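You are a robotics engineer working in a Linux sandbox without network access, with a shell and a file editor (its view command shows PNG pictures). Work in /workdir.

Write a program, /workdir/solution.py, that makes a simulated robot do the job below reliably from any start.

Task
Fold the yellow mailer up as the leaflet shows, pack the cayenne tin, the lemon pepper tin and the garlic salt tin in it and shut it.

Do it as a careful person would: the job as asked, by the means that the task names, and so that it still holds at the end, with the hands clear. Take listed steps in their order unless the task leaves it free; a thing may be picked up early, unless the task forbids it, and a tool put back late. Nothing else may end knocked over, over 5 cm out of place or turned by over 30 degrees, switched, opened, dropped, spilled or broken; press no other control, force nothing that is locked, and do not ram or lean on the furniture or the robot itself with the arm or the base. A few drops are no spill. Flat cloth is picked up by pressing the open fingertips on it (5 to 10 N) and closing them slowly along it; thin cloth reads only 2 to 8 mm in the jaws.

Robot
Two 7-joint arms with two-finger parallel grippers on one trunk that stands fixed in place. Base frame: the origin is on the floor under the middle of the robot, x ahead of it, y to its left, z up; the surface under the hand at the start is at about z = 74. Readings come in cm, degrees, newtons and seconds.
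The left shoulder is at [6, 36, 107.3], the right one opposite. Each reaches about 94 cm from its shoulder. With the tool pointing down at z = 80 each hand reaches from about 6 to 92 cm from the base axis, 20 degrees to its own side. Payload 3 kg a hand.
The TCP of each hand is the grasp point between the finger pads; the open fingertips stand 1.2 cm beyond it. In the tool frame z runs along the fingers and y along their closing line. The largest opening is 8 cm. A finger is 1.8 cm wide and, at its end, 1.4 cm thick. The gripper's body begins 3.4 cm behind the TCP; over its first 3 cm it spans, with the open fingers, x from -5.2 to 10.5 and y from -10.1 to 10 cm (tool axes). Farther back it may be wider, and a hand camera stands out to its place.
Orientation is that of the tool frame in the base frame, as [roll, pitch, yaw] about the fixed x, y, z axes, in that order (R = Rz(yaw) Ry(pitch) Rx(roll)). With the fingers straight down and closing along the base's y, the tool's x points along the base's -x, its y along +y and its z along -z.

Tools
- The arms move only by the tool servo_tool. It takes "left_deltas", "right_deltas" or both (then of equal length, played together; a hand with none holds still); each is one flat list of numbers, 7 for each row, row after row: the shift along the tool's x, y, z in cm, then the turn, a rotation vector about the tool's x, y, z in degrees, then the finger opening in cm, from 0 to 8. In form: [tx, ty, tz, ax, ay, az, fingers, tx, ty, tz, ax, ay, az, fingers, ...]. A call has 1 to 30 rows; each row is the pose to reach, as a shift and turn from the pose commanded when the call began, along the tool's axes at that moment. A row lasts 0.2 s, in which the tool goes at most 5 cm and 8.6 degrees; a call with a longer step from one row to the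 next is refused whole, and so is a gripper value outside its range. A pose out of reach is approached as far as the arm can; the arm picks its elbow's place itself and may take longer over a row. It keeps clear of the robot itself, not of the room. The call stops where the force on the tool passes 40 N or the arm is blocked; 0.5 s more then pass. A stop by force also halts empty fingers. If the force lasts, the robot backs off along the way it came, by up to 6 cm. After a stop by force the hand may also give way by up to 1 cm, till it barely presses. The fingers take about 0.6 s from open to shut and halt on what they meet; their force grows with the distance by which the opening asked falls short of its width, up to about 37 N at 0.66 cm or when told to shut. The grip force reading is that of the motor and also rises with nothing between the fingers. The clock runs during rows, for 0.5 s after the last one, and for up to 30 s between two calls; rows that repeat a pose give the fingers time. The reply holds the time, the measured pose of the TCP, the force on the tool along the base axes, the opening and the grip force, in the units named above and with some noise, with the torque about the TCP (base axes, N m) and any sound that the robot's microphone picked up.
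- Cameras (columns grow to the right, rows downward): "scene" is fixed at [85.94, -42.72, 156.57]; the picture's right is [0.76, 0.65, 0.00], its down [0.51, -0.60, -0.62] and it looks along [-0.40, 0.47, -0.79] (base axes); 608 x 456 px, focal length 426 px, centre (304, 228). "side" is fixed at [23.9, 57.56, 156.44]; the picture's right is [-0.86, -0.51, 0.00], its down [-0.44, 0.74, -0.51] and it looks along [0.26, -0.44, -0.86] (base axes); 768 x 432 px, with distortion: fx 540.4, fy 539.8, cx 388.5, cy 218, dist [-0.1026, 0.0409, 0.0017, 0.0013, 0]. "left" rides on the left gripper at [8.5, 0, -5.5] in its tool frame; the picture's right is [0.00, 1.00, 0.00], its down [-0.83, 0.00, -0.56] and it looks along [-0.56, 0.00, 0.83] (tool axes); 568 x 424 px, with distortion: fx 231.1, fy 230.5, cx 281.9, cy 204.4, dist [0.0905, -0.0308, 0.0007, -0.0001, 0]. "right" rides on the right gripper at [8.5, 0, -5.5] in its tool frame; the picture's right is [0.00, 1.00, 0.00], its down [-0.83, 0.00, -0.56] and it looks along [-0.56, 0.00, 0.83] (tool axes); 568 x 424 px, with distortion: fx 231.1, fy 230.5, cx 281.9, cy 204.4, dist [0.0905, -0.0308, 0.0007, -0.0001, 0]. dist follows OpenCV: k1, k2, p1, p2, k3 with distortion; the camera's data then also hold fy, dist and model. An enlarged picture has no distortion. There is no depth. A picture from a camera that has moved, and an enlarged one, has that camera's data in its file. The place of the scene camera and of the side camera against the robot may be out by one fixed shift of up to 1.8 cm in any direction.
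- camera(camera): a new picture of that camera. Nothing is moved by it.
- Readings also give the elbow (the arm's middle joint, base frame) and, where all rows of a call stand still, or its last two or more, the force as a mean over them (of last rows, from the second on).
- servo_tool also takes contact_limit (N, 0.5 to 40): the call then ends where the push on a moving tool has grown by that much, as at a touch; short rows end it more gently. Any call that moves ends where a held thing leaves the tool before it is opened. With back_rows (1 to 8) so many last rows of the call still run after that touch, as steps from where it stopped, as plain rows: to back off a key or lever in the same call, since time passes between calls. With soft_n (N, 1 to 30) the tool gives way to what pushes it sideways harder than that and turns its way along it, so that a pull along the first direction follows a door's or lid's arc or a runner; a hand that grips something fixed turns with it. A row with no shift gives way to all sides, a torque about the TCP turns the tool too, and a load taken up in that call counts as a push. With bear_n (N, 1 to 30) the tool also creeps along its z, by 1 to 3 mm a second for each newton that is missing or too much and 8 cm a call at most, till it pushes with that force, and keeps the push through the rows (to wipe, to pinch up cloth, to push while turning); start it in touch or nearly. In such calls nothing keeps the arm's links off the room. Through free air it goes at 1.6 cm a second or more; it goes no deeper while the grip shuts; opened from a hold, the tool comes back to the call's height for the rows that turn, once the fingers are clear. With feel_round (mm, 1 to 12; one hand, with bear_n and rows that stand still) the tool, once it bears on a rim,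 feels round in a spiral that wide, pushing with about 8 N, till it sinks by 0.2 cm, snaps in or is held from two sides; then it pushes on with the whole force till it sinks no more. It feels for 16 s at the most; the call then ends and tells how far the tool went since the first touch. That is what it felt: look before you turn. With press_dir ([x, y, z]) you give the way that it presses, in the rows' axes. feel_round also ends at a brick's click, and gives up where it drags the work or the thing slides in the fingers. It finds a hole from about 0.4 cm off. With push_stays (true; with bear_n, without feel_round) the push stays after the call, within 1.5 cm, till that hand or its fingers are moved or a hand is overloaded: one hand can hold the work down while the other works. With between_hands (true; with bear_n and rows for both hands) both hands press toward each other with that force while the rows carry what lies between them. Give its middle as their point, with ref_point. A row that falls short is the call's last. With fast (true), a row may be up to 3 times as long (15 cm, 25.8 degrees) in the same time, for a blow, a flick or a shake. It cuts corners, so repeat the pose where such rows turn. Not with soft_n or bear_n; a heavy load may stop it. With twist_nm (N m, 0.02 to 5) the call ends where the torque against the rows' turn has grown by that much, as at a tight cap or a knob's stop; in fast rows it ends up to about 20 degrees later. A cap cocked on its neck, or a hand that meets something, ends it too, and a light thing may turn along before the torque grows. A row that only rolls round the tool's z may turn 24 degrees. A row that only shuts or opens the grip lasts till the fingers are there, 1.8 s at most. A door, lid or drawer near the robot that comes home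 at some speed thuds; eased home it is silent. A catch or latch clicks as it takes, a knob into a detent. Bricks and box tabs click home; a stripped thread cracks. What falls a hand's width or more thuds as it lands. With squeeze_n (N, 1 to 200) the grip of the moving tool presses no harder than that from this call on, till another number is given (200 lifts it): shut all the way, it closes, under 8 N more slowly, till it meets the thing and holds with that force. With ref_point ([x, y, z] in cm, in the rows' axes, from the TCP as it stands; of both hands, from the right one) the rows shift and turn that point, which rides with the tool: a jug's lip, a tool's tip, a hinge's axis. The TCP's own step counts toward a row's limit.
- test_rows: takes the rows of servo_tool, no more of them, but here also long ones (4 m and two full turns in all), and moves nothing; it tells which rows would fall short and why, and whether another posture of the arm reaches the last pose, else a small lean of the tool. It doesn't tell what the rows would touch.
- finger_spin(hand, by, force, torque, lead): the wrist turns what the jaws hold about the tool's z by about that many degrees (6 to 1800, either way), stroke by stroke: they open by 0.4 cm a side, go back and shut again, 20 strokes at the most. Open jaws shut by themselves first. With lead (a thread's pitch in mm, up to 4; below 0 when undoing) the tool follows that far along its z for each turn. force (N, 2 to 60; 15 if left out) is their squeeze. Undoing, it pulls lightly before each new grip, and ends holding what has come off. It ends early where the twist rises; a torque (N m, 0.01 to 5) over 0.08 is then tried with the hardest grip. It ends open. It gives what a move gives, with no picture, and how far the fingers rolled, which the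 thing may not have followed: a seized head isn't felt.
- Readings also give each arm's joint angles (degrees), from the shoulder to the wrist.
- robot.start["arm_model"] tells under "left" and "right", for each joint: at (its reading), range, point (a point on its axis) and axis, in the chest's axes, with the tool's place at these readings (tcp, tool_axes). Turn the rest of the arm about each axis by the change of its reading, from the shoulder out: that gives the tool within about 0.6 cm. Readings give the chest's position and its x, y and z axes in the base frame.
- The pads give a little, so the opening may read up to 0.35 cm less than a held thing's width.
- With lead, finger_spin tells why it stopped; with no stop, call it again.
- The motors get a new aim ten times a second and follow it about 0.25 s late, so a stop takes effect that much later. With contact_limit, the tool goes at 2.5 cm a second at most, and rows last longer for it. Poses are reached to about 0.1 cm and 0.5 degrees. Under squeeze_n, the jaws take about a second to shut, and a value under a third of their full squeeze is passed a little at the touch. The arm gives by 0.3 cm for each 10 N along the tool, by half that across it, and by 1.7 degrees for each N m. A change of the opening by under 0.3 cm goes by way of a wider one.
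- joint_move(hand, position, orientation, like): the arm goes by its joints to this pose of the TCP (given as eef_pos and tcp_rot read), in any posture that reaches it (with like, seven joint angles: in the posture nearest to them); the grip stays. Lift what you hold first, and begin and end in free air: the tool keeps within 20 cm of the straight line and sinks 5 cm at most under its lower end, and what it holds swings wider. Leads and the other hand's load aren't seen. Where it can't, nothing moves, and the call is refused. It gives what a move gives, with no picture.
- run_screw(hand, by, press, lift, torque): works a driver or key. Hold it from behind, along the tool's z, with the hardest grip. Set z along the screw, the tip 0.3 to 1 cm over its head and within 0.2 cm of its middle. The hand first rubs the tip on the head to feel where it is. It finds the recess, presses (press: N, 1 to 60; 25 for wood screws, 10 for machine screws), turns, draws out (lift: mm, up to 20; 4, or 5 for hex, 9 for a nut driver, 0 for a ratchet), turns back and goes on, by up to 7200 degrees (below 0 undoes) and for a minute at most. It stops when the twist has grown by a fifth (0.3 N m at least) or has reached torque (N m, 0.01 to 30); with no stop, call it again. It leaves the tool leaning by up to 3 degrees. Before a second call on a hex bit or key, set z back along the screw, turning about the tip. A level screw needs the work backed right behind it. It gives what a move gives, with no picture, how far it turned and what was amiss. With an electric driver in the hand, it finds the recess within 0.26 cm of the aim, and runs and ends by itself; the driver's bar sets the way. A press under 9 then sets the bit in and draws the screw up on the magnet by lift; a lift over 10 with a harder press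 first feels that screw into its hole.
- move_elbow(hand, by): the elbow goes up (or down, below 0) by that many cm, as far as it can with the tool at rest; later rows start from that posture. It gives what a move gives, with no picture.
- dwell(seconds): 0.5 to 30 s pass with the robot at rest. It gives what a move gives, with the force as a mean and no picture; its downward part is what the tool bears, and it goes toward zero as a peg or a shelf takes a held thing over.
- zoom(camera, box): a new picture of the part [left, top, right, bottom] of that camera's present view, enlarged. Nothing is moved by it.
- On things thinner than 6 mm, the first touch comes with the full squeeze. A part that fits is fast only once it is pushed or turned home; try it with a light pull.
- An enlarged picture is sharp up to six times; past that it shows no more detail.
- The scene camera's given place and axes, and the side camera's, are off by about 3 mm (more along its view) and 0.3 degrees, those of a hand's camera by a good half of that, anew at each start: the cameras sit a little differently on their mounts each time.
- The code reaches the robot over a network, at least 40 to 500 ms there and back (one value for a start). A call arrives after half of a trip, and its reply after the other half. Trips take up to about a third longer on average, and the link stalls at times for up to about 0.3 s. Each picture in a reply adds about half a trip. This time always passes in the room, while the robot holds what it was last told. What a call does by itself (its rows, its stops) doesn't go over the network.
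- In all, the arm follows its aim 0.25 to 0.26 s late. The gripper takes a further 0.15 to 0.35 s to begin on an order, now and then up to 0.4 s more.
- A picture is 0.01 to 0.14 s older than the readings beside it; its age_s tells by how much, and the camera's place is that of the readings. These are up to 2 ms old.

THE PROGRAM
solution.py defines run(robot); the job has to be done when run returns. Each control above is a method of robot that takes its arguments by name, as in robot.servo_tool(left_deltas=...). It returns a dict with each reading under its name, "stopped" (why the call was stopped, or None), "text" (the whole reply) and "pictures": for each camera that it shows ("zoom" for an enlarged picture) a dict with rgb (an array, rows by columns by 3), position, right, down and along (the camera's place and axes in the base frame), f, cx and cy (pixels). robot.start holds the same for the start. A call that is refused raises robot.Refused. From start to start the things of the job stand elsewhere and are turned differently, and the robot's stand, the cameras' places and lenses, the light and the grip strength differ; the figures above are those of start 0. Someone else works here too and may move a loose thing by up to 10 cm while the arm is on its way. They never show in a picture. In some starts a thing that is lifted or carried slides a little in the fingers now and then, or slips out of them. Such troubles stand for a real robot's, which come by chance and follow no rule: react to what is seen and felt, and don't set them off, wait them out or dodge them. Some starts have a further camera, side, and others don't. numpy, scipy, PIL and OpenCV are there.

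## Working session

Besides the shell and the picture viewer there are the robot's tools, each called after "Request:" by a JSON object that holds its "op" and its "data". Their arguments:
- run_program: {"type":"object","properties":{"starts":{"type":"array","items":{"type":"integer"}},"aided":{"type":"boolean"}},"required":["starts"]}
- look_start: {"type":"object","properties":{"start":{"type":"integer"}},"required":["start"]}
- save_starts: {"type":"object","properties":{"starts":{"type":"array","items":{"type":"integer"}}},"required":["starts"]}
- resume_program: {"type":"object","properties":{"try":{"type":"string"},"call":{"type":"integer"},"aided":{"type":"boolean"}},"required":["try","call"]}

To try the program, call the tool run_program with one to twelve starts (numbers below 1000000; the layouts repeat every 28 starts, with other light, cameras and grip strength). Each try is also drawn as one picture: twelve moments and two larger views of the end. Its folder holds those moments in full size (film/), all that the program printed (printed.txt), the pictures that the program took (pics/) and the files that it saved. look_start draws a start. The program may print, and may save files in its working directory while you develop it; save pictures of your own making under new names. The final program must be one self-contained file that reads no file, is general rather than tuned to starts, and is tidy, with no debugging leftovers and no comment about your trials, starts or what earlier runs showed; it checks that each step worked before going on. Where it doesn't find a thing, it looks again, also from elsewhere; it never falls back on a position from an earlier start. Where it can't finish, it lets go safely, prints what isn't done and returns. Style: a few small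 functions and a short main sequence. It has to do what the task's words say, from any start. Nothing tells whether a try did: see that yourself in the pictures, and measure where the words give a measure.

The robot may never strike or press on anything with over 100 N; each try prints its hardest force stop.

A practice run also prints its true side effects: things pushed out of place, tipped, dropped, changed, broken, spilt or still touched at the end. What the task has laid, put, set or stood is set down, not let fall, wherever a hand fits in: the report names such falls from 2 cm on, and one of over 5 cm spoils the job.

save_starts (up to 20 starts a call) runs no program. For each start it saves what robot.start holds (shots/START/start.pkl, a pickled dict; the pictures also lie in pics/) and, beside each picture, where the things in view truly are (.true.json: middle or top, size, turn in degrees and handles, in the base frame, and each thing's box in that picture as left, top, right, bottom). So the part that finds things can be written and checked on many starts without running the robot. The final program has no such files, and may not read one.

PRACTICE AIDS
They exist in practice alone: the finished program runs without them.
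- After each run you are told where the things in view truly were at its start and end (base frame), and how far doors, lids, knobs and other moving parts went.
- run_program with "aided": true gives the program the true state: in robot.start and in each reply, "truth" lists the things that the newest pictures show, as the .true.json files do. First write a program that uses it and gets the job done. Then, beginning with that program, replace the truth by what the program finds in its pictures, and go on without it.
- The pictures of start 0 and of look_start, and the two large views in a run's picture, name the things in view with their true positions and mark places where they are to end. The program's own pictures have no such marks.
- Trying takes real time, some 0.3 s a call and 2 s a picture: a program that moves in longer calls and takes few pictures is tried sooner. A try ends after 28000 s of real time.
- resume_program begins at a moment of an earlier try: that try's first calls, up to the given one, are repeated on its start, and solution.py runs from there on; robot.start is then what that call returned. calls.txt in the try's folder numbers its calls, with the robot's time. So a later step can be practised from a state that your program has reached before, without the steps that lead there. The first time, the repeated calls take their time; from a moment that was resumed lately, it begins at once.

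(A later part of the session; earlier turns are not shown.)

View /tmp/e.png

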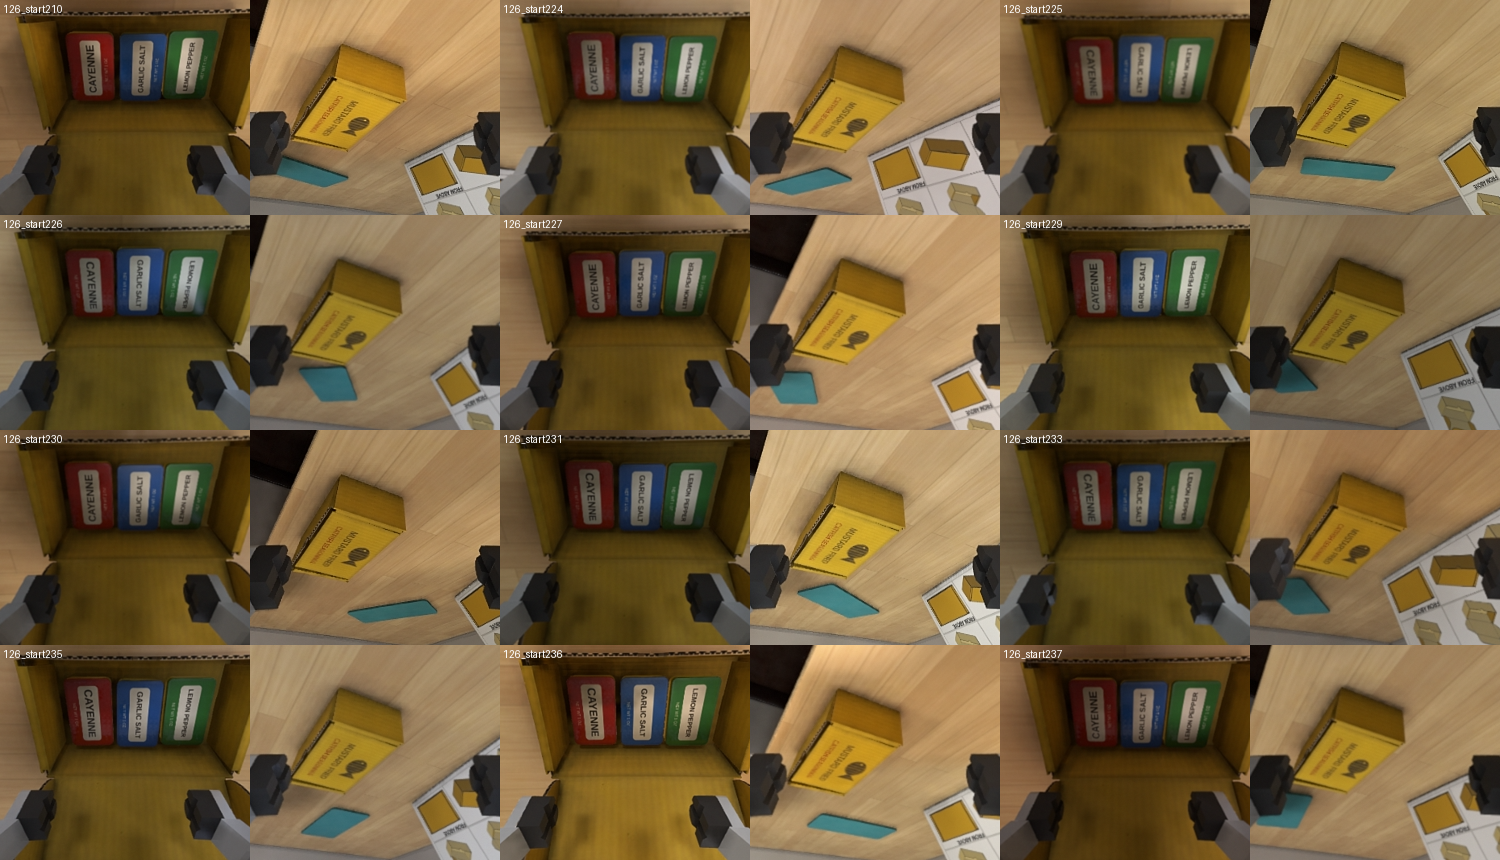

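Request:
{"op": "run_program", "data": {"starts": [239,241,242,243,244,245,246,247,248,249,250,251]}}

```text
start 239: the program ran to its end; ended at 609 s after 328 calls; force stops 0; side effects: none; picture: runs/127_start239/film.png
truly, at the start (base frame, cm): yellow mailer middle [59.5, 17.6, 74.1], turned -27.0 degrees; cayenne tin middle [49.4, -32.9, 75.6], turned 12.0 degrees; yellow mailer inside top [59.7, 18.0, 74.3], turned -27.0 degrees; lemon pepper tin middle [48.0, -24.5, 75.6], turned 7.0 degrees; garlic salt tin middle [46.6, -16.1, 75.6], turned 13.0 degrees; yellow mailer left outer wall middle [48.1, 23.4, 74.1], turned to -0.0 degrees (shut 90.0, open 0.0); yellow mailer left front ear middle [45.4, 15.8, 74.1], turned to -0.0 degrees (shut 90.0, open 0.0); yellow mailer left wall top middle [45.1, 24.9, 74.1], turned to -0.0 degrees (shut 90.0, open 0.0); yellow mailer front wall middle [55.9, 10.4, 74.1], turned to 0.0 degrees (shut 90.0, open 0.0); yellow mailer left back ear middle [52.6, 30.0, 74.1], turned to 0.0 degrees (shut 90.0, open 0.0); yellow mailer left inner wall middle [42.3, 26.3, 74.1], turned to -0.0 degrees (shut 90.0, open 0.0); yellow mailer back wall middle [63.1, 24.9, 74.1], turned to -0.0 degrees (shut 90.0, open 0.0); small teal board middle [48.0, -24.5, 74.4], turned 9.0 degrees; yellow mailer left lid wing middle [57.0, 36.9, 74.1], turned to 0.0 degrees (shut 90.0, open 0.0); yellow mailer lid middle [66.7, 32.0, 74.1], turned to -0.0 degrees (shut 90.0, open 0.0); yellow mailer right front ear middle [66.4, 5.3, 74.1], turned to -0.0 degrees (shut 90.0, open 0.0)
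truly, at the end (base frame, cm): yellow mailer middle [49.9, 22.2, 74.1], turned -90.0 degrees; cayenne tin middle [50.5, 16.8, 75.1], turned 0.0 degrees; yellow mailer inside top [50.3, 22.2, 74.3], turned -90.0 degrees; garlic salt tin middle [50.2, 22.2, 75.1], turned 0.0 degrees; yellow mailer right wall top middle [49.9, 12.7, 80.0], turned to 91.4 degrees (shut 90.0, open 0.0); yellow mailer left wall top middle [49.9, 31.7, 80.1], turned to 85.7 degrees (shut 90.0, open 0.0); yellow mailer right front ear middle [46.7, 12.7, 77.2], turned to 89.4 degrees (shut 90.0, open 0.0); yellow mailer right outer wall middle [49.9, 12.3, 77.1], turned to 89.5 degrees (shut 90.0, open 0.0); yellow mailer left front ear middle [46.7, 31.7, 77.2], turned to 89.4 degrees (shut 90.0, open 0.0); yellow mailer right lid wing middle [50.0, 13.6, 77.7], turned to 92.6 degrees (shut 90.0, open 0.0); yellow mailer right inner wall middle [49.9, 13.0, 77.2], turned to 87.9 degrees (shut 90.0, open 0.0); yellow mailer left outer wall middle [49.9, 32.0, 77.1], turned to 89.5 degrees (shut 90.0, open 0.0); yellow mailer left lid wing middle [50.0, 30.9, 77.7], turned to 89.0 degrees (shut 90.0, open 0.0); yellow mailer left inner wall middle [49.9, 31.3, 77.2], turned to 93.5 degrees (shut 90.0, open 0.0); yellow mailer right back ear middle [52.8, 12.7, 76.9], turned to 89.5 degrees (shut 90.0, open 0.0); yellow mailer left back ear middle [52.7, 31.7, 76.9], turned to 89.5 degrees (shut 90.0, open 0.0)
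truly, parts that move: yellow mailer left outer wall turns from 90 (shut) to 0 (open) degrees: -0 at the start, -0.1 to 90.4 on the way, 89.5 at the end; yellow mailer left front ear turns from 90 (shut) to 0 (open) degrees: -0 at the start, -0 to 172 on the way, 89.4 at the end; yellow mailer left wall top turns from 90 (shut) to 0 (open) degrees: -0 at the start, -0.1 to 90.6 on the way, 85.7 at the end; yellow mailer front wall turns from 90 (shut) to 0 (open) degrees: 0 at the start, 0 to 95.3 on the way, 84 at the end; yellow mailer left back ear turns from 90 (shut) to 0 (open) degrees: 0 at the start, -21.4 to 144 on the way, 89.5 at the end; yellow mailer left inner wall turns from 90 (shut) to 0 (open) degrees: -0 at the start, -0 to 109.8 on the way, 93.5 at the end; yellow mailer back wall turns from 90 (shut) to 0 (open) degrees: -0 at the start, -0 to 144.1 on the way, 91.3 at the end; yellow mailer left lid wing turns from 90 (shut) to 0 (open) degrees: 0 at the start, -1.5 to 162 on the way, 89 at the end
The mailer is folded, packed and shut.

start 241: the program ran to its end; ended at 647 s after 335 calls; force stops 0; side effects: none; picture: runs/127_start241/film.png
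truly, at the start (base frame, cm): yellow mailer middle [60.6, 14.9, 74.1], turned 81.0 degrees; cayenne tin middle [81.9, -23.7, 75.6], turned 83.0 degrees; yellow mailer inside top [60.2, 15.0, 74.3], turned 81.0 degrees; lemon pepper tin middle [73.5, -22.3, 75.6], turned 78.0 degrees; garlic salt tin middle [65.1, -20.9, 75.6], turned 84.0 degrees; yellow mailer right outer wall middle [62.7, 27.5, 74.1], turned to -0.0 degrees (shut 90.0, open 0.0); yellow mailer right wall top middle [63.2, 30.8, 74.1], turned to -0.0 degrees (shut 90.0, open 0.0); yellow mailer right back ear middle [54.6, 27.8, 74.1], turned to 0.0 degrees (shut 90.0, open 0.0); yellow mailer right inner wall middle [63.7, 33.9, 74.1], turned to -0.0 degrees (shut 90.0, open 0.0); yellow mailer right front ear middle [70.3, 25.2, 74.1], turned to -0.0 degrees (shut 90.0, open 0.0); yellow mailer back wall middle [52.5, 16.2, 74.1], turned to -0.0 degrees (shut 90.0, open 0.0); yellow mailer right lid wing middle [46.5, 28.2, 74.1], turned to 0.0 degrees (shut 90.0, open 0.0); yellow mailer front wall middle [68.5, 13.6, 74.1], turned to 0.0 degrees (shut 90.0, open 0.0); yellow mailer lid middle [44.7, 17.5, 74.1], turned to -0.0 degrees (shut 90.0, open 0.0); yellow mailer leaflet middle [88.9, 17.3, 87.3], turned -104.0 degrees; small teal board middle [73.5, -22.3, 74.4], turned 80.0 degrees
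truly, at the end (base frame, cm): yellow mailer middle [50.1, 21.0, 74.1], turned -90.0 degrees; cayenne tin middle [50.6, 15.5, 75.1], turned -1.0 degrees; yellow mailer inside top [50.5, 21.0, 74.3], turned -90.0 degrees; lemon pepper tin middle [50.6, 26.3, 75.1], turned 0.0 degrees; garlic salt tin middle [50.6, 21.0, 75.1], turned 0.0 degrees; yellow mailer right wall top middle [50.1, 11.5, 80.0], turned to 90.9 degrees (shut 90.0, open 0.0); yellow mailer left wall top middle [50.0, 30.5, 80.1], turned to 86.4 degrees (shut 90.0, open 0.0); yellow mailer right front ear middle [46.9, 11.4, 77.2], turned to 89.4 degrees (shut 90.0, open 0.0); yellow mailer left front ear middle [46.8, 30.5, 77.2], turned to 89.4 degrees (shut 90.0, open 0.0); yellow mailer right outer wall middle [50.1, 11.1, 77.1], turned to 89.5 degrees (shut 90.0, open 0.0); yellow mailer right lid wing middle [50.2, 12.3, 77.7], turned to 91.1 degrees (shut 90.0, open 0.0); yellow mailer right inner wall middle [50.1, 11.8, 77.2], turned to 88.4 degrees (shut 90.0, open 0.0); yellow mailer left outer wall middle [50.0, 30.8, 77.1], turned to 89.5 degrees (shut 90.0, open 0.0); yellow mailer left inner wall middle [50.0, 30.1, 77.2], turned to 92.9 degrees (shut 90.0, open 0.0); yellow mailer left lid wing middle [50.1, 29.6, 77.8], turned to 92.7 degrees (shut 90.0, open 0.0); yellow mailer left back ear middle [52.9, 30.5, 76.9], turned to 89.5 degrees (shut 90.0, open 0.0)
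truly, parts that move: yellow mailer right outer wall turns from 90 (shut) to 0 (open) degrees: -0 at the start, -0 to 90.5 on the way, 89.5 at the end; yellow mailer right wall top turns from 90 (shut) to 0 (open) degrees: -0 at the start, -0 to 92.6 on the way, 90.9 at the end; yellow mailer right back ear turns from 90 (shut) to 0 (open) degrees: 0 at the start, -22.4 to 143.6 on the way, 89.4 at the end; yellow mailer right inner wall turns from 90 (shut) to 0 (open) degrees: -0 at the start, -0 to 110 on the way, 88.4 at the end; yellow mailer right front ear turns from 90 (shut) to 0 (open) degrees: -0 at the start, -0 to 171.4 on the way, 89.4 at the end; yellow mailer back wall turns from 90 (shut) to 0 (open) degrees: -0 at the start, -0 to 144.5 on the way, 91.3 at the end; yellow mailer right lid wing turns from 90 (shut) to 0 (open) degrees: 0 at the start, 0 to 172 on the way, 91.1 at the end; yellow mailer front wall turns from 90 (shut) to 0 (open) degrees: 0 at the start, 0 to 95.6 on the way, 83.8 at the end
The mailer is folded, packed and shut.

start 242: the program ran to its end; ended at 656 s after 342 calls; force stops 1, the hardest at 40 N; side effects: none; picture: runs/127_start242/film.png
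truly, at the start (base frame, cm): yellow mailer middle [54.1, 3.0, 74.2], turned -62.0 degrees; cayenne tin middle [51.1, -36.7, 75.7], turned -3.0 degrees; yellow mailer inside top [54.4, 3.2, 74.3], turned -62.0 degrees; lemon pepper tin middle [52.0, -28.3, 75.7], turned -8.0 degrees; garlic salt tin middle [52.9, -19.8, 75.7], turned -2.0 degrees; yellow mailer lid middle [68.2, 10.5, 74.2], turned to 0.0 degrees (shut 90.0, open 0.0); yellow mailer back wall middle [61.2, 6.8, 74.2], turned to -0.0 degrees (shut 90.0, open 0.0); yellow mailer left lid wing middle [63.2, 20.1, 74.2], turned to -0.0 degrees (shut 90.0, open 0.0); yellow mailer left back ear middle [55.6, 17.1, 74.2], turned to -0.0 degrees (shut 90.0, open 0.0); small teal board middle [52.0, -28.3, 74.4], turned -6.0 degrees; yellow mailer tuck flap middle [74.9, 14.1, 74.2], turned to 0.0 degrees (shut 90.0, open 0.0); yellow mailer right lid wing middle [73.4, 1.0, 74.2], turned to -0.0 degrees (shut 90.0, open 0.0); yellow mailer left outer wall middle [48.1, 14.3, 74.2], turned to -0.0 degrees (shut 90.0, open 0.0); yellow mailer right back ear middle [66.6, -3.6, 74.2], turned to -0.0 degrees (shut 90.0, open 0.0); yellow mailer left wall top middle [46.5, 17.2, 74.2], turned to -0.0 degrees (shut 90.0, open 0.0); yellow mailer left inner wall middle [45.0, 20.0, 74.2], turned to -0.0 degrees (shut 90.0, open 0.0)
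truly, at the end (base frame, cm): yellow mailer middle [49.7, 22.0, 74.1], turned -90.0 degrees; cayenne tin middle [50.1, 16.5, 75.1], turned -1.0 degrees; lemon pepper tin middle [50.1, 27.3, 75.1], turned 0.0 degrees; garlic salt tin middle [50.0, 22.0, 75.1], turned 0.0 degrees; yellow mailer right wall top middle [49.7, 12.5, 80.0], turned to 93.5 degrees (shut 90.0, open 0.0); yellow mailer left wall top middle [49.7, 31.5, 80.1], turned to 86.0 degrees (shut 90.0, open 0.0); yellow mailer right front ear middle [46.5, 12.5, 77.2], turned to 89.4 degrees (shut 90.0, open 0.0); yellow mailer right outer wall middle [49.7, 12.1, 77.1], turned to 89.6 degrees (shut 90.0, open 0.0); yellow mailer left front ear middle [46.6, 31.5, 77.2], turned to 89.4 degrees (shut 90.0, open 0.0); yellow mailer right lid wing middle [49.8, 13.3, 77.7], turned to 89.4 degrees (shut 90.0, open 0.0); yellow mailer right inner wall middle [49.7, 12.9, 77.1], turned to 85.8 degrees (shut 90.0, open 0.0); yellow mailer left outer wall middle [49.7, 31.9, 77.1], turned to 89.5 degrees (shut 90.0, open 0.0); yellow mailer left inner wall middle [49.7, 31.1, 77.2], turned to 93.2 degrees (shut 90.0, open 0.0); yellow mailer right back ear middle [52.5, 12.5, 76.9], turned to 89.5 degrees (shut 90.0, open 0.0); yellow mailer left lid wing middle [49.8, 30.6, 77.7], turned to 93.1 degrees (shut 90.0, open 0.0); yellow mailer left back ear middle [52.6, 31.5, 76.9], turned to 89.5 degrees (shut 90.0, open 0.0)
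truly, parts that move: yellow mailer lid turns from 90 (shut) to 0 (open) degrees: 0 at the start, -56.5 to 91.4 on the way, 91.3 at the end; yellow mailer back wall turns from 90 (shut) to 0 (open) degrees: -0 at the start, -0 to 143.3 on the way, 91.3 at the end; yellow mailer left lid wing turns from 90 (shut) to 0 (open) degrees: -0 at the start, -1.4 to 172 on the way, 93.1 at the end; yellow mailer left back ear turns from 90 (shut) to 0 (open) degrees: -0 at the start, -19.3 to 142.5 on the way, 89.5 at the end; yellow mailer tuck flap turns from 90 (shut) to 0 (open) degrees: 0 at the start, -0.2 to 115.3 on the way, 88.1 at the end; yellow mailer right lid wing turns from 90 (shut) to 0 (open) degrees: -0 at the start, -0 to 167.3 on the way, 89.4 at the end; yellow mailer left outer wall turns from 90 (shut) to 0 (open) degrees: -0 at the start, -0.3 to 90.1 on the way, 89.5 at the end; yellow mailer right back ear turns from 90 (shut) to 0 (open) degrees: -0 at the start, -19.3 to 140.6 on the way, 89.5 at the end
The mailer is folded, packed and shut.

start 243: the program ran to its end; ended at 619 s after 330 calls; force stops 0; side effects: none; picture: runs/127_start243/film.png
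truly, at the start (base frame, cm): yellow mailer middle [36.8, 10.3, 74.1], turned -103.0 degrees; cayenne tin middle [70.5, -13.0, 75.6], turned 100.0 degrees; yellow mailer inside top [37.2, 10.2, 74.3], turned -103.0 degrees; lemon pepper tin middle [62.1, -14.0, 75.6], turned 95.0 degrees; garlic salt tin middle [53.6, -15.0, 75.6], turned 101.0 degrees; yellow mailer left lid wing middle [54.9, 17.3, 74.1], turned to 0.0 degrees (shut 90.0, open 0.0); yellow mailer left back ear middle [47.2, 20.0, 74.1], turned to 0.0 degrees (shut 90.0, open 0.0); yellow mailer leaflet middle [77.4, 22.7, 87.3], turned -101.0 degrees; yellow mailer left wall top middle [40.4, 26.0, 74.1], turned to -0.0 degrees (shut 90.0, open 0.0); yellow mailer left outer wall middle [39.7, 22.8, 74.1], turned to -0.0 degrees (shut 90.0, open 0.0); small teal board middle [62.1, -14.0, 74.4], turned 97.0 degrees; yellow mailer left inner wall middle [41.1, 29.1, 74.1], turned to -0.0 degrees (shut 90.0, open 0.0); yellow mailer lid middle [52.5, 6.7, 74.1], turned to -0.0 degrees (shut 90.0, open 0.0); yellow mailer back wall middle [44.8, 8.5, 74.1], turned to -0.0 degrees (shut 90.0, open 0.0); yellow mailer right lid wing middle [50.1, -3.8, 74.1], turned to 0.0 degrees (shut 90.0, open 0.0); yellow mailer tuck flap middle [59.9, 5.1, 74.1], turned to -0.0 degrees (shut 90.0, open 0.0)
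truly, at the end (base frame, cm): yellow mailer middle [45.4, 22.1, 74.1], turned -90.0 degrees; cayenne tin middle [46.0, 16.8, 75.1], turned 0.0 degrees; yellow mailer inside top [45.8, 22.1, 74.3], turned -90.0 degrees; lemon pepper tin middle [45.7, 27.5, 75.1], turned 1.0 degrees; garlic salt tin middle [46.0, 22.3, 75.1], turned 0.0 degrees; yellow mailer right wall top middle [45.5, 12.6, 80.0], turned to 92.3 degrees (shut 90.0, open 0.0); yellow mailer left wall top middle [45.4, 31.6, 80.1], turned to 86.7 degrees (shut 90.0, open 0.0); yellow mailer right front ear middle [42.3, 12.6, 77.2], turned to 89.4 degrees (shut 90.0, open 0.0); yellow mailer right outer wall middle [45.5, 12.3, 77.1], turned to 89.5 degrees (shut 90.0, open 0.0); yellow mailer left front ear middle [42.2, 31.6, 77.2], turned to 89.4 degrees (shut 90.0, open 0.0); yellow mailer right lid wing middle [45.6, 13.5, 77.7], turned to 92.1 degrees (shut 90.0, open 0.0); yellow mailer right inner wall middle [45.5, 13.0, 77.2], turned to 87.0 degrees (shut 90.0, open 0.0); yellow mailer left outer wall middle [45.4, 32.0, 77.1], turned to 89.5 degrees (shut 90.0, open 0.0); yellow mailer left inner wall middle [45.4, 31.3, 77.2], turned to 92.5 degrees (shut 90.0, open 0.0); yellow mailer right back ear middle [48.3, 12.6, 76.9], turned to 89.5 degrees (shut 90.0, open 0.0); yellow mailer left lid wing middle [45.5, 30.8, 77.7], turned to 90.4 degrees (shut 90.0, open 0.0)
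truly, parts that move: yellow mailer left lid wing turns from 90 (shut) to 0 (open) degrees: 0 at the start, -1.5 to 166.1 on the way, 90.4 at the end; yellow mailer left back ear turns from 90 (shut) to 0 (open) degrees: 0 at the start, -22.8 to 141.7 on the way, 89.5 at the end; yellow mailer left wall top turns from 90 (shut) to 0 (open) degrees: -0 at the start, -0 to 92.1 on the way, 86.7 at the end; yellow mailer left outer wall turns from 90 (shut) to 0 (open) degrees: -0 at the start, -0 to 90.4 on the way, 89.5 at the end; yellow mailer left inner wall turns from 90 (shut) to 0 (open) degrees: -0 at the start, -0 to 110.8 on the way, 92.5 at the end; yellow mailer lid turns from 90 (shut) to 0 (open) degrees: -0 at the start, -57.3 to 91.3 on the way, 91.2 at the end; yellow mailer back wall turns from 90 (shut) to 0 (open) degrees: -0 at the start, -0 to 144.6 on the way, 91.3 at the end; yellow mailer right lid wing turns from 90 (shut) to 0 (open) degrees: 0 at the start, 0 to 172 on the way, 92.1 at the end
The mailer is folded, packed and shut.

start 244: the program ran to its end; ended at 685 s after 326 calls; force stops 0; side effects: none; picture: runs/127_start244/film.png
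truly, at the start (base frame, cm): yellow mailer middle [50.7, 22.7, 74.1], turned -105.0 degrees; cayenne tin middle [54.2, -14.0, 75.6], turned -122.0 degrees; yellow mailer inside top [51.1, 22.6, 74.3], turned -105.0 degrees; lemon pepper tin middle [61.1, -18.9, 75.6], turned -127.0 degrees; garlic salt tin middle [68.0, -23.8, 75.6], turned -121.0 degrees; small teal board middle [61.1, -18.9, 74.4], turned -125.0 degrees; yellow mailer left outer wall middle [54.1, 35.0, 74.1], turned to -0.0 degrees (shut 90.0, open 0.0); yellow mailer left back ear middle [61.5, 31.9, 74.1], turned to 0.0 degrees (shut 90.0, open 0.0); yellow mailer left wall top middle [55.0, 38.2, 74.1], turned to -0.0 degrees (shut 90.0, open 0.0); yellow mailer left inner wall middle [55.8, 41.3, 74.1], turned to -0.0 degrees (shut 90.0, open 0.0); yellow mailer left front ear middle [46.1, 36.1, 74.1], turned to -0.0 degrees (shut 90.0, open 0.0); yellow mailer back wall middle [58.5, 20.5, 74.1], turned to -0.0 degrees (shut 90.0, open 0.0); yellow mailer front wall middle [42.9, 24.8, 74.1], turned to 0.0 degrees (shut 90.0, open 0.0); yellow mailer left lid wing middle [69.1, 28.9, 74.1], turned to 0.0 degrees (shut 90.0, open 0.0); yellow mailer lid middle [66.2, 18.4, 74.1], turned to -0.0 degrees (shut 90.0, open 0.0); yellow mailer right back ear middle [55.3, 9.2, 74.1], turned to 0.0 degrees (shut 90.0, open 0.0)
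truly, at the end (base frame, cm): yellow mailer middle [49.9, 21.7, 74.1], turned -90.0 degrees; cayenne tin middle [50.6, 16.3, 75.1], turned 180.0 degrees; yellow mailer inside top [50.3, 21.7, 74.3], turned -90.0 degrees; lemon pepper tin middle [50.7, 27.2, 75.1], turned -180.0 degrees; garlic salt tin middle [50.5, 21.6, 75.1], turned -180.0 degrees; yellow mailer right wall top middle [49.9, 12.2, 80.0], turned to 91.5 degrees (shut 90.0, open 0.0); yellow mailer left wall top middle [49.9, 31.2, 80.1], turned to 86.4 degrees (shut 90.0, open 0.0); yellow mailer right front ear middle [46.7, 12.2, 77.2], turned to 89.5 degrees (shut 90.0, open 0.0); yellow mailer right outer wall middle [49.9, 11.9, 77.1], turned to 89.5 degrees (shut 90.0, open 0.0); yellow mailer left front ear middle [46.7, 31.2, 77.2], turned to 89.4 degrees (shut 90.0, open 0.0); yellow mailer right lid wing middle [50.0, 13.0, 77.8], turned to 89.1 degrees (shut 90.0, open 0.0); yellow mailer right inner wall middle [49.9, 12.6, 77.2], turned to 87.8 degrees (shut 90.0, open 0.0); yellow mailer left outer wall middle [49.9, 31.6, 77.1], turned to 89.5 degrees (shut 90.0, open 0.0); yellow mailer right back ear middle [52.8, 12.2, 76.9], turned to 89.4 degrees (shut 90.0, open 0.0); yellow mailer left lid wing middle [50.0, 30.3, 77.8], turned to 93.6 degrees (shut 90.0, open 0.0); yellow mailer left back ear middle [52.7, 31.2, 76.9], turned to 89.5 degrees (shut 90.0, open 0.0)
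truly, parts that move: yellow mailer left outer wall turns from 90 (shut) to 0 (open) degrees: -0 at the start, -0.3 to 90.4 on the way, 89.5 at the end; yellow mailer left back ear turns from 90 (shut) to 0 (open) degrees: 0 at the start, -23.1 to 144.1 on the way, 89.5 at the end; yellow mailer left wall top turns from 90 (shut) to 0 (open) degrees: -0 at the start, -0 to 91.3 on the way, 86.4 at the end; yellow mailer left inner wall turns from 90 (shut) to 0 (open) degrees: -0 at the start, -0 to 109.9 on the way, 92.9 at the end; yellow mailer left front ear turns from 90 (shut) to 0 (open) degrees: -0 at the start, -0 to 169.8 on the way, 89.4 at the end; yellow mailer back wall turns from 90 (shut) to 0 (open) degrees: -0 at the start, -0 to 144.7 on the way, 91.3 at the end; yellow mailer front wall turns from 90 (shut) to 0 (open) degrees: 0 at the start, 0 to 97.2 on the way, 84 at the end; yellow mailer left lid wing turns from 90 (shut) to 0 (open) degrees: 0 at the start, -1.5 to 171.9 on the way, 93.6 at the end
The mailer is folded, packed and shut.

start 245: the program ran to its end; ended at 631 s after 345 calls; force stops 0; side effects: none; picture: runs/127_start245/film.png
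truly, at the start (base frame, cm): yellow mailer middle [48.4, 20.4, 74.1], turned -77.0 degrees; cayenne tin middle [63.5, -25.3, 75.6], turned 61.0 degrees; yellow mailer inside top [48.8, 20.5, 74.3], turned -77.0 degrees; lemon pepper tin middle [56.3, -20.8, 75.6], turned 56.0 degrees; garlic salt tin middle [49.2, -16.2, 75.6], turned 62.0 degrees; small teal board middle [56.3, -20.8, 74.4], turned 58.0 degrees; yellow mailer back wall middle [56.3, 22.3, 74.1], turned to -0.0 degrees (shut 90.0, open 0.0); yellow mailer left back ear middle [53.4, 33.7, 74.1], turned to 0.0 degrees (shut 90.0, open 0.0); yellow mailer left outer wall middle [45.5, 32.8, 74.1], turned to -0.0 degrees (shut 90.0, open 0.0); yellow mailer lid middle [64.0, 24.1, 74.1], turned to -0.0 degrees (shut 90.0, open 0.0); yellow mailer left lid wing middle [61.5, 34.7, 74.1], turned to 0.0 degrees (shut 90.0, open 0.0); yellow mailer left wall top middle [44.7, 36.0, 74.1], turned to -0.0 degrees (shut 90.0, open 0.0); yellow mailer front wall middle [40.5, 18.5, 74.1], turned to 0.0 degrees (shut 90.0, open 0.0); yellow mailer left front ear middle [38.0, 30.0, 74.1], turned to -0.0 degrees (shut 90.0, open 0.0); yellow mailer left inner wall middle [44.0, 39.2, 74.1], turned to -0.0 degrees (shut 90.0, open 0.0); yellow mailer right back ear middle [58.9, 10.8, 74.1], turned to 0.0 degrees (shut 90.0, open 0.0)
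truly, at the end (base frame, cm): yellow mailer middle [49.7, 21.7, 74.1], turned -90.0 degrees; yellow mailer inside top [50.1, 21.7, 74.3], turned -90.0 degrees; lemon pepper tin middle [50.5, 27.0, 75.1], turned 0.0 degrees; garlic salt tin middle [50.2, 21.7, 75.1], turned 0.0 degrees; yellow mailer right wall top middle [49.8, 12.1, 80.0], turned to 92.1 degrees (shut 90.0, open 0.0); yellow mailer left wall top middle [49.7, 31.2, 80.1], turned to 84.7 degrees (shut 90.0, open 0.0); yellow mailer right front ear middle [46.6, 12.1, 77.2], turned to 89.5 degrees (shut 90.0, open 0.0); yellow mailer right outer wall middle [49.8, 11.8, 77.1], turned to 89.5 degrees (shut 90.0, open 0.0); yellow mailer right lid wing middle [49.9, 13.0, 77.7], turned to 90.5 degrees (shut 90.0, open 0.0); yellow mailer right inner wall middle [49.8, 12.5, 77.2], turned to 87.2 degrees (shut 90.0, open 0.0); yellow mailer left front ear middle [46.5, 31.2, 77.2], turned to 89.4 degrees (shut 90.0, open 0.0); yellow mailer right back ear middle [52.6, 12.1, 76.9], turned to 89.4 degrees (shut 90.0, open 0.0); yellow mailer left outer wall middle [49.7, 31.5, 77.1], turned to 89.5 degrees (shut 90.0, open 0.0); yellow mailer left inner wall middle [49.7, 30.8, 77.2], turned to 94.5 degrees (shut 90.0, open 0.0); yellow mailer left lid wing middle [49.8, 30.3, 77.7], turned to 91.5 degrees (shut 90.0, open 0.0); yellow mailer left back ear middle [52.6, 31.2, 76.9], turned to 89.5 degrees (shut 90.0, open 0.0)
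truly, parts that move: yellow mailer back wall turns from 90 (shut) to 0 (open) degrees: -0 at the start, -0 to 142.5 on the way, 91.3 at the end; yellow mailer left back ear turns from 90 (shut) to 0 (open) degrees: 0 at the start, -16.8 to 142.7 on the way, 89.5 at the end; yellow mailer left outer wall turns from 90 (shut) to 0 (open) degrees: -0 at the start, -0 to 90.4 on the way, 89.5 at the end; yellow mailer lid turns from 90 (shut) to 0 (open) degrees: -0 at the start, -55.7 to 90.9 on the way, 90.8 at the end; yellow mailer left lid wing turns from 90 (shut) to 0 (open) degrees: 0 at the start, -1.5 to 169.9 on the way, 91.5 at the end; yellow mailer left wall top turns from 90 (shut) to 0 (open) degrees: -0 at the start, -0 to 89.3 on the way, 84.7 at the end; yellow mailer front wall turns from 90 (shut) to 0 (open) degrees: 0 at the start, 0 to 96.4 on the way, 84.2 at the end; yellow mailer left front ear turns from 90 (shut) to 0 (open) degrees: -0 at the start, -0 to 165.8 on the way, 89.4 at the end
The mailer is folded, packed and shut.

start 246: the program ran to its end; ended at 634 s after 335 calls; force stops 0; side effects: none; picture: runs/127_start246/film.png
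truly, at the start (base frame, cm): yellow mailer middle [45.4, 24.1, 74.1], turned -136.0 degrees; cayenne tin middle [53.7, -16.4, 75.6], turned -90.0 degrees; yellow mailer inside top [45.6, 23.8, 74.3], turned -136.0 degrees; lemon pepper tin middle [62.2, -16.9, 75.6], turned -95.0 degrees; garlic salt tin middle [70.7, -17.3, 75.6], turned -89.0 degrees; small teal board middle [62.2, -16.9, 74.4], turned -93.0 degrees; yellow mailer back wall middle [51.0, 18.3, 74.1], turned to -0.0 degrees (shut 90.0, open 0.0); yellow mailer left back ear middle [59.3, 26.6, 74.1], turned to 0.0 degrees (shut 90.0, open 0.0); yellow mailer left outer wall middle [54.6, 33.0, 74.1], turned to -0.0 degrees (shut 90.0, open 0.0); yellow mailer left wall top middle [56.9, 35.3, 74.1], turned to -0.0 degrees (shut 90.0, open 0.0); yellow mailer lid middle [56.5, 12.6, 74.1], turned to -0.0 degrees (shut 90.0, open 0.0); yellow mailer front wall middle [39.7, 29.9, 74.1], turned to 0.0 degrees (shut 90.0, open 0.0); yellow mailer left lid wing middle [64.3, 20.1, 74.1], turned to 0.0 degrees (shut 90.0, open 0.0); yellow mailer left front ear middle [48.3, 38.0, 74.1], turned to -0.0 degrees (shut 90.0, open 0.0); yellow mailer left inner wall middle [59.2, 37.5, 74.1], turned to -0.0 degrees (shut 90.0, open 0.0); yellow mailer right back ear middle [42.5, 10.2, 74.1], turned to 0.0 degrees (shut 90.0, open 0.0)
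truly, at the end (base frame, cm): yellow mailer middle [49.9, 21.4, 74.1], turned -90.0 degrees; cayenne tin middle [50.7, 16.0, 75.1], turned -179.0 degrees; yellow mailer inside top [50.3, 21.4, 74.3], turned -90.0 degrees; lemon pepper tin middle [50.6, 26.8, 75.1], turned -180.0 degrees; garlic salt tin middle [50.7, 21.4, 75.1], turned -179.0 degrees; yellow mailer right wall top middle [50.0, 11.9, 80.0], turned to 93.1 degrees (shut 90.0, open 0.0); yellow mailer left wall top middle [49.8, 30.9, 80.1], turned to 82.1 degrees (shut 90.0, open 0.0); yellow mailer right front ear middle [46.8, 11.9, 77.2], turned to 89.4 degrees (shut 90.0, open 0.0); yellow mailer right outer wall middle [50.0, 11.6, 77.1], turned to 89.5 degrees (shut 90.0, open 0.0); yellow mailer left front ear middle [46.7, 30.9, 77.2], turned to 89.4 degrees (shut 90.0, open 0.0); yellow mailer right lid wing middle [50.1, 12.8, 77.7], turned to 92.2 degrees (shut 90.0, open 0.0); yellow mailer right inner wall middle [50.0, 12.3, 77.1], turned to 86.2 degrees (shut 90.0, open 0.0); yellow mailer left outer wall middle [49.8, 31.3, 77.1], turned to 89.6 degrees (shut 90.0, open 0.0); yellow mailer right back ear middle [52.8, 11.9, 76.9], turned to 89.4 degrees (shut 90.0, open 0.0); yellow mailer left inner wall middle [49.8, 30.6, 77.3], turned to 97.1 degrees (shut 90.0, open 0.0); yellow mailer left lid wing middle [50.0, 30.0, 77.7], turned to 92.7 degrees (shut 90.0, open 0.0)
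truly, parts that move: yellow mailer back wall turns from 90 (shut) to 0 (open) degrees: -0 at the start, -0 to 144.8 on the way, 91.3 at the end; yellow mailer left back ear turns from 90 (shut) to 0 (open) degrees: 0 at the start, -23.3 to 144.4 on the way, 89.5 at the end; yellow mailer left outer wall turns from 90 (shut) to 0 (open) degrees: -0 at the start, -0 to 90.4 on the way, 89.6 at the end; yellow mailer left wall top turns from 90 (shut) to 0 (open) degrees: -0 at the start, -0 to 85.1 on the way, 82.1 at the end; yellow mailer lid turns from 90 (shut) to 0 (open) degrees: -0 at the start, -57.2 to 91.4 on the way, 91.3 at the end; yellow mailer front wall turns from 90 (shut) to 0 (open) degrees: 0 at the start, 0 to 96.7 on the way, 84.5 at the end; yellow mailer left lid wing turns from 90 (shut) to 0 (open) degrees: 0 at the start, -1.5 to 172 on the way, 92.7 at the end; yellow mailer left front ear turns from 90 (shut) to 0 (open) degrees: -0 at the start, -0 to 167.1 on the way, 89.4 at the end
The mailer is folded, packed and shut.

start 247: the program ran to its end; ended at 596 s after 319 calls; force stops 0; side effects: none; picture: runs/127_start247/film.png
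truly, at the start (base frame, cm): yellow mailer middle [61.5, 17.0, 74.1], turned -69.0 degrees; cayenne tin middle [61.7, -11.9, 75.6], turned -144.0 degrees; yellow mailer inside top [61.9, 17.1, 74.3], turned -69.0 degrees; lemon pepper tin middle [66.4, -19.1, 75.6], turned -149.0 degrees; garlic salt tin middle [71.0, -26.2, 75.6], turned -143.0 degrees; small teal board middle [66.4, -19.1, 74.4], turned -147.0 degrees; yellow mailer left outer wall middle [57.0, 29.0, 74.1], turned to -0.0 degrees (shut 90.0, open 0.0); yellow mailer left back ear middle [64.8, 30.8, 74.1], turned to 0.0 degrees (shut 90.0, open 0.0); yellow mailer left wall top middle [55.8, 32.0, 74.1], turned to -0.0 degrees (shut 90.0, open 0.0); yellow mailer left front ear middle [49.9, 25.1, 74.1], turned to -0.0 degrees (shut 90.0, open 0.0); yellow mailer back wall middle [69.1, 19.9, 74.1], turned to -0.0 degrees (shut 90.0, open 0.0); yellow mailer front wall middle [54.0, 14.1, 74.1], turned to 0.0 degrees (shut 90.0, open 0.0); yellow mailer left inner wall middle [54.7, 35.0, 74.1], turned to -0.0 degrees (shut 90.0, open 0.0); yellow mailer right front ear middle [58.3, 3.2, 74.1], turned to -0.0 degrees (shut 90.0, open 0.0); yellow mailer right inner wall middle [68.4, -1.0, 74.1], turned to -0.0 degrees (shut 90.0, open 0.0); yellow mailer left lid wing middle [72.7, 32.9, 74.1], turned to 0.0 degrees (shut 90.0, open 0.0)
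truly, at the end (base frame, cm): yellow mailer middle [51.9, 21.7, 74.1], turned -90.0 degrees; cayenne tin middle [52.5, 16.1, 75.1], turned -179.0 degrees; yellow mailer inside top [52.3, 21.7, 74.3], turned -90.0 degrees; lemon pepper tin middle [52.5, 26.8, 75.1], turned 180.0 degrees; garlic salt tin middle [52.5, 21.4, 75.1], turned 180.0 degrees; yellow mailer right wall top middle [51.9, 12.2, 80.1], turned to 87.8 degrees (shut 90.0, open 0.0); yellow mailer left wall top middle [51.8, 31.2, 80.1], turned to 85.1 degrees (shut 90.0, open 0.0); yellow mailer left front ear middle [48.6, 31.2, 77.2], turned to 89.4 degrees (shut 90.0, open 0.0); yellow mailer right front ear middle [48.7, 12.2, 77.2], turned to 89.5 degrees (shut 90.0, open 0.0); yellow mailer right outer wall middle [51.9, 11.9, 77.1], turned to 89.5 degrees (shut 90.0, open 0.0); yellow mailer left outer wall middle [51.8, 31.6, 77.1], turned to 89.5 degrees (shut 90.0, open 0.0); yellow mailer right lid wing middle [52.0, 13.1, 77.7], turned to 92.4 degrees (shut 90.0, open 0.0); yellow mailer right inner wall middle [51.9, 12.6, 77.2], turned to 91.5 degrees (shut 90.0, open 0.0); yellow mailer left inner wall middle [51.8, 30.9, 77.2], turned to 94.1 degrees (shut 90.0, open 0.0); yellow mailer left lid wing middle [51.9, 30.3, 77.7], turned to 93.0 degrees (shut 90.0, open 0.0); yellow mailer right back ear middle [54.8, 12.2, 76.9], turned to 89.4 degrees (shut 90.0, open 0.0)
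truly, parts that move: yellow mailer left outer wall turns from 90 (shut) to 0 (open) degrees: -0 at the start, -0.4 to 90.4 on the way, 89.5 at the end; yellow mailer left back ear turns from 90 (shut) to 0 (open) degrees: 0 at the start, -22.7 to 145.1 on the way, 89.5 at the end; yellow mailer left wall top turns from 90 (shut) to 0 (open) degrees: -0 at the start, -0 to 89.2 on the way, 85.1 at the end; yellow mailer left front ear turns from 90 (shut) to 0 (open) degrees: -0 at the start, -0 to 170.9 on the way, 89.4 at the end; yellow mailer back wall turns from 90 (shut) to 0 (open) degrees: -0 at the start, -0.1 to 144.6 on the way, 91.3 at the end; yellow mailer front wall turns from 90 (shut) to 0 (open) degrees: 0 at the start, 0 to 96.2 on the way, 83.3 at the end; yellow mailer left inner wall turns from 90 (shut) to 0 (open) degrees: -0 at the start, -0 to 110.8 on the way, 94.1 at the end; yellow mailer right front ear turns from 90 (shut) to 0 (open) degrees: -0 at the start, -0 to 169.2 on the way, 89.5 at the end
The mailer is folded, packed and shut.

start 248: the program ran to its end; ended at 653 s after 329 calls; force stops 0; side effects: none; picture: runs/127_start248/film.png
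truly, at the start (base frame, cm): yellow mailer middle [49.1, 26.3, 74.1], turned -85.0 degrees; cayenne tin middle [56.4, -25.0, 75.6], turned 17.0 degrees; yellow mailer inside top [49.5, 26.4, 74.3], turned -85.0 degrees; lemon pepper tin middle [54.4, -16.7, 75.6], turned 12.0 degrees; garlic salt tin middle [52.3, -8.5, 75.6], turned 18.0 degrees; small teal board middle [54.4, -16.7, 74.4], turned 14.0 degrees; yellow mailer left back ear middle [56.0, 38.7, 74.1], turned to 0.0 degrees (shut 90.0, open 0.0); yellow mailer left lid wing middle [64.1, 38.6, 74.1], turned to 0.0 degrees (shut 90.0, open 0.0); yellow mailer back wall middle [57.2, 27.0, 74.1], turned to -0.0 degrees (shut 90.0, open 0.0); yellow mailer lid middle [65.1, 27.8, 74.1], turned to -0.0 degrees (shut 90.0, open 0.0); yellow mailer left outer wall middle [48.0, 39.1, 74.1], turned to -0.0 degrees (shut 90.0, open 0.0); yellow mailer left wall top middle [47.7, 42.3, 74.1], turned to -0.0 degrees (shut 90.0, open 0.0); yellow mailer tuck flap middle [72.7, 28.4, 74.1], turned to -0.0 degrees (shut 90.0, open 0.0); yellow mailer left inner wall middle [47.4, 45.5, 74.1], turned to -0.0 degrees (shut 90.0, open 0.0); yellow mailer left front ear middle [40.1, 37.3, 74.1], turned to -0.0 degrees (shut 90.0, open 0.0); yellow mailer right lid wing middle [66.1, 17.0, 74.1], turned to 0.0 degrees (shut 90.0, open 0.0)
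truly, at the end (base frame, cm): yellow mailer middle [50.0, 21.3, 74.1], turned -90.0 degrees; cayenne tin middle [50.5, 16.0, 75.1], turned 0.0 degrees; yellow mailer inside top [50.4, 21.3, 74.3], turned -90.0 degrees; lemon pepper tin middle [50.3, 26.7, 75.1], turned 0.0 degrees; garlic salt tin middle [50.6, 21.3, 75.1], turned 0.0 degrees; yellow mailer right wall top middle [50.0, 11.8, 80.0], turned to 91.3 degrees (shut 90.0, open 0.0); yellow mailer left wall top middle [49.9, 30.8, 80.1], turned to 84.9 degrees (shut 90.0, open 0.0); yellow mailer right front ear middle [46.8, 11.8, 77.2], turned to 89.5 degrees (shut 90.0, open 0.0); yellow mailer right outer wall middle [50.0, 11.4, 77.1], turned to 89.5 degrees (shut 90.0, open 0.0); yellow mailer right lid wing middle [50.1, 12.5, 77.8], turned to 88.9 degrees (shut 90.0, open 0.0); yellow mailer right inner wall middle [50.0, 12.1, 77.2], turned to 88.0 degrees (shut 90.0, open 0.0); yellow mailer left front ear middle [46.7, 30.8, 77.2], turned to 89.4 degrees (shut 90.0, open 0.0); yellow mailer right back ear middle [52.8, 11.8, 76.9], turned to 89.4 degrees (shut 90.0, open 0.0); yellow mailer left outer wall middle [49.9, 31.1, 77.1], turned to 89.5 degrees (shut 90.0, open 0.0); yellow mailer left inner wall middle [49.9, 30.4, 77.2], turned to 94.3 degrees (shut 90.0, open 0.0); yellow mailer left lid wing middle [50.0, 29.9, 77.8], turned to 93.4 degrees (shut 90.0, open 0.0)
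truly, parts that move: yellow mailer left back ear turns from 90 (shut) to 0 (open) degrees: 0 at the start, -22.2 to 146.5 on the way, 89.5 at the end; yellow mailer left lid wing turns from 90 (shut) to 0 (open) degrees: 0 at the start, -1.5 to 172 on the way, 93.4 at the end; yellow mailer back wall turns from 90 (shut) to 0 (open) degrees: -0 at the start, -0 to 144.4 on the way, 91.3 at the end; yellow mailer lid turns from 90 (shut) to 0 (open) degrees: -0 at the start, -56.6 to 90.5 on the way, 90.4 at the end; yellow mailer left outer wall turns from 90 (shut) to 0 (open) degrees: -0 at the start, -0 to 90.4 on the way, 89.5 at the end; yellow mailer left wall top turns from 90 (shut) to 0 (open) degrees: -0 at the start, -0.1 to 87.3 on the way, 84.9 at the end; yellow mailer tuck flap turns from 90 (shut) to 0 (open) degrees: -0 at the start, -0.5 to 115.4 on the way, 88.9 at the end; yellow mailer left inner wall turns from 90 (shut) to 0 (open) degrees: -0 at the start, -0 to 110.5 on the way, 94.3 at the end
The mailer is folded, packed and shut.

start 249: the program ran to its end; ended at 702 s after 318 calls; force stops 0; side effects: none; picture: runs/127_start249/film.png
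truly, at the start (base frame, cm): yellow mailer middle [46.4, 14.6, 74.1], turned 26.0 degrees; cayenne tin middle [61.2, -24.5, 75.6], turned 12.0 degrees; yellow mailer inside top [46.2, 15.0, 74.3], turned 26.0 degrees; lemon pepper tin middle [59.9, -16.1, 75.6], turned 7.0 degrees; garlic salt tin middle [58.6, -7.7, 75.6], turned 13.0 degrees; yellow mailer right back ear middle [53.5, 26.9, 74.1], turned to 0.0 degrees (shut 90.0, open 0.0); yellow mailer right outer wall middle [57.9, 20.2, 74.1], turned to -0.0 degrees (shut 90.0, open 0.0); yellow mailer right wall top middle [60.8, 21.7, 74.1], turned to -0.0 degrees (shut 90.0, open 0.0); yellow mailer right inner wall middle [63.7, 23.1, 74.1], turned to -0.0 degrees (shut 90.0, open 0.0); small teal board middle [59.9, -16.1, 74.4], turned 9.0 degrees; yellow mailer right lid wing middle [49.1, 33.8, 74.1], turned to 0.0 degrees (shut 90.0, open 0.0); yellow mailer back wall middle [42.8, 21.9, 74.1], turned to -0.0 degrees (shut 90.0, open 0.0); yellow mailer right front ear middle [60.4, 12.6, 74.1], turned to -0.0 degrees (shut 90.0, open 0.0); yellow mailer leaflet middle [79.1, 22.8, 87.3], turned -93.0 degrees; yellow mailer lid middle [39.4, 29.1, 74.1], turned to -0.0 degrees (shut 90.0, open 0.0); yellow mailer front wall middle [49.9, 7.4, 74.1], turned to 0.0 degrees (shut 90.0, open 0.0)
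truly, at the end (base frame, cm): yellow mailer middle [48.9, 21.8, 74.1], turned -89.0 degrees; cayenne tin middle [49.4, 16.2, 75.1], turned 1.0 degrees; yellow mailer inside top [49.3, 21.8, 74.3], turned -89.0 degrees; lemon pepper tin middle [49.3, 26.9, 75.1], turned 1.0 degrees; garlic salt tin middle [49.5, 21.8, 75.1], turned 0.0 degrees; yellow mailer right wall top middle [49.0, 12.3, 80.0], turned to 93.7 degrees (shut 90.0, open 0.0); yellow mailer left wall top middle [48.9, 31.3, 80.1], turned to 85.6 degrees (shut 90.0, open 0.0); yellow mailer left front ear middle [45.7, 31.3, 77.2], turned to 89.4 degrees (shut 90.0, open 0.0); yellow mailer right front ear middle [45.9, 12.3, 77.2], turned to 89.4 degrees (shut 90.0, open 0.0); yellow mailer right outer wall middle [49.0, 11.9, 77.1], turned to 89.5 degrees (shut 90.0, open 0.0); yellow mailer right lid wing middle [49.1, 13.2, 77.8], turned to 93.7 degrees (shut 90.0, open 0.0); yellow mailer left outer wall middle [48.9, 31.7, 77.1], turned to 89.5 degrees (shut 90.0, open 0.0); yellow mailer right inner wall middle [49.0, 12.7, 77.1], turned to 85.6 degrees (shut 90.0, open 0.0); yellow mailer left lid wing middle [48.9, 30.4, 77.8], turned to 92.4 degrees (shut 90.0, open 0.0); yellow mailer left inner wall middle [48.9, 30.9, 77.2], turned to 93.7 degrees (shut 90.0, open 0.0); yellow mailer left back ear middle [51.7, 31.3, 76.9], turned to 89.5 degrees (shut 90.0, open 0.0)
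truly, parts that move: yellow mailer right back ear turns from 90 (shut) to 0 (open) degrees: 0 at the start, -24.7 to 142.6 on the way, 89.5 at the end; yellow mailer right outer wall turns from 90 (shut) to 0 (open) degrees: -0 at the start, -0 to 90.7 on the way, 89.5 at the end; yellow mailer right wall top turns from 90 (shut) to 0 (open) degrees: -0 at the start, -0.1 to 94.9 on the way, 93.7 at the end; yellow mailer right inner wall turns from 90 (shut) to 0 (open) degrees: -0 at the start, -0 to 108.3 on the way, 85.6 at the end; yellow mailer right lid wing turns from 90 (shut) to 0 (open) degrees: 0 at the start, 0 to 172 on the way, 93.7 at the end; yellow mailer back wall turns from 90 (shut) to 0 (open) degrees: -0 at the start, -0 to 145.3 on the way, 91.3 at the end; yellow mailer right front ear turns from 90 (shut) to 0 (open) degrees: -0 at the start, -0 to 169.7 on the way, 89.4 at the end; yellow mailer lid turns from 90 (shut) to 0 (open) degrees: -0 at the start, -57.6 to 89.8 on the way, 89.7 at the end
The mailer is folded, packed and shut.

start 250: the program ran to its end; ended at 632 s after 333 calls; force stops 1, the hardest at 40 N; side effects: none; picture: runs/127_start250/film.png
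truly, at the start (base frame, cm): yellow mailer middle [49.0, 23.0, 74.1], turned -88.0 degrees; cayenne tin middle [61.5, -13.7, 75.6], turned 88.0 degrees; yellow mailer inside top [49.4, 23.0, 74.3], turned -88.0 degrees; lemon pepper tin middle [53.0, -13.0, 75.6], turned 83.0 degrees; garlic salt tin middle [44.5, -12.2, 75.6], turned 89.0 degrees; yellow mailer left lid wing middle [64.6, 34.4, 74.1], turned to 0.0 degrees (shut 90.0, open 0.0); yellow mailer left back ear middle [56.5, 35.0, 74.1], turned to 0.0 degrees (shut 90.0, open 0.0); yellow mailer lid middle [65.0, 23.6, 74.1], turned to -0.0 degrees (shut 90.0, open 0.0); yellow mailer back wall middle [57.1, 23.3, 74.1], turned to -0.0 degrees (shut 90.0, open 0.0); yellow mailer left outer wall middle [48.5, 35.8, 74.1], turned to -0.0 degrees (shut 90.0, open 0.0); yellow mailer tuck flap middle [72.6, 23.9, 74.1], turned to -0.0 degrees (shut 90.0, open 0.0); yellow mailer left wall top middle [48.4, 39.1, 74.1], turned to -0.0 degrees (shut 90.0, open 0.0); yellow mailer left inner wall middle [48.3, 42.3, 74.1], turned to -0.0 degrees (shut 90.0, open 0.0); yellow mailer right lid wing middle [65.5, 12.8, 74.1], turned to 0.0 degrees (shut 90.0, open 0.0); yellow mailer left front ear middle [40.6, 34.4, 74.1], turned to -0.0 degrees (shut 90.0, open 0.0); yellow mailer right back ear middle [57.4, 11.6, 74.1], turned to 0.0 degrees (shut 90.0, open 0.0)
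truly, at the end (base frame, cm): yellow mailer middle [49.9, 21.1, 74.1], turned -90.0 degrees; cayenne tin middle [50.6, 15.8, 75.1], turned 0.0 degrees; yellow mailer inside top [50.3, 21.1, 74.3], turned -90.0 degrees; lemon pepper tin middle [50.4, 26.3, 75.1], turned 1.0 degrees; garlic salt tin middle [50.4, 21.2, 75.1], turned 0.0 degrees; yellow mailer right wall top middle [50.0, 11.6, 80.0], turned to 94.1 degrees (shut 90.0, open 0.0); yellow mailer left wall top middle [49.8, 30.6, 80.1], turned to 85.5 degrees (shut 90.0, open 0.0); yellow mailer right front ear middle [46.8, 11.6, 77.1], turned to 89.4 degrees (shut 90.0, open 0.0); yellow mailer right outer wall middle [50.0, 11.2, 77.1], turned to 89.5 degrees (shut 90.0, open 0.0); yellow mailer right lid wing middle [50.1, 12.4, 77.7], turned to 89.6 degrees (shut 90.0, open 0.0); yellow mailer right inner wall middle [50.0, 12.0, 77.1], turned to 85.2 degrees (shut 90.0, open 0.0); yellow mailer left front ear middle [46.7, 30.6, 77.1], turned to 89.4 degrees (shut 90.0, open 0.0); yellow mailer right back ear middle [52.8, 11.6, 76.9], turned to 89.4 degrees (shut 90.0, open 0.0); yellow mailer left outer wall middle [49.8, 31.0, 77.1], turned to 89.5 degrees (shut 90.0, open 0.0); small teal board middle [53.0, -13.0, 74.4], turned 85.0 degrees; yellow mailer left lid wing middle [49.9, 29.7, 77.7], turned to 92.6 degrees (shut 90.0, open 0.0)
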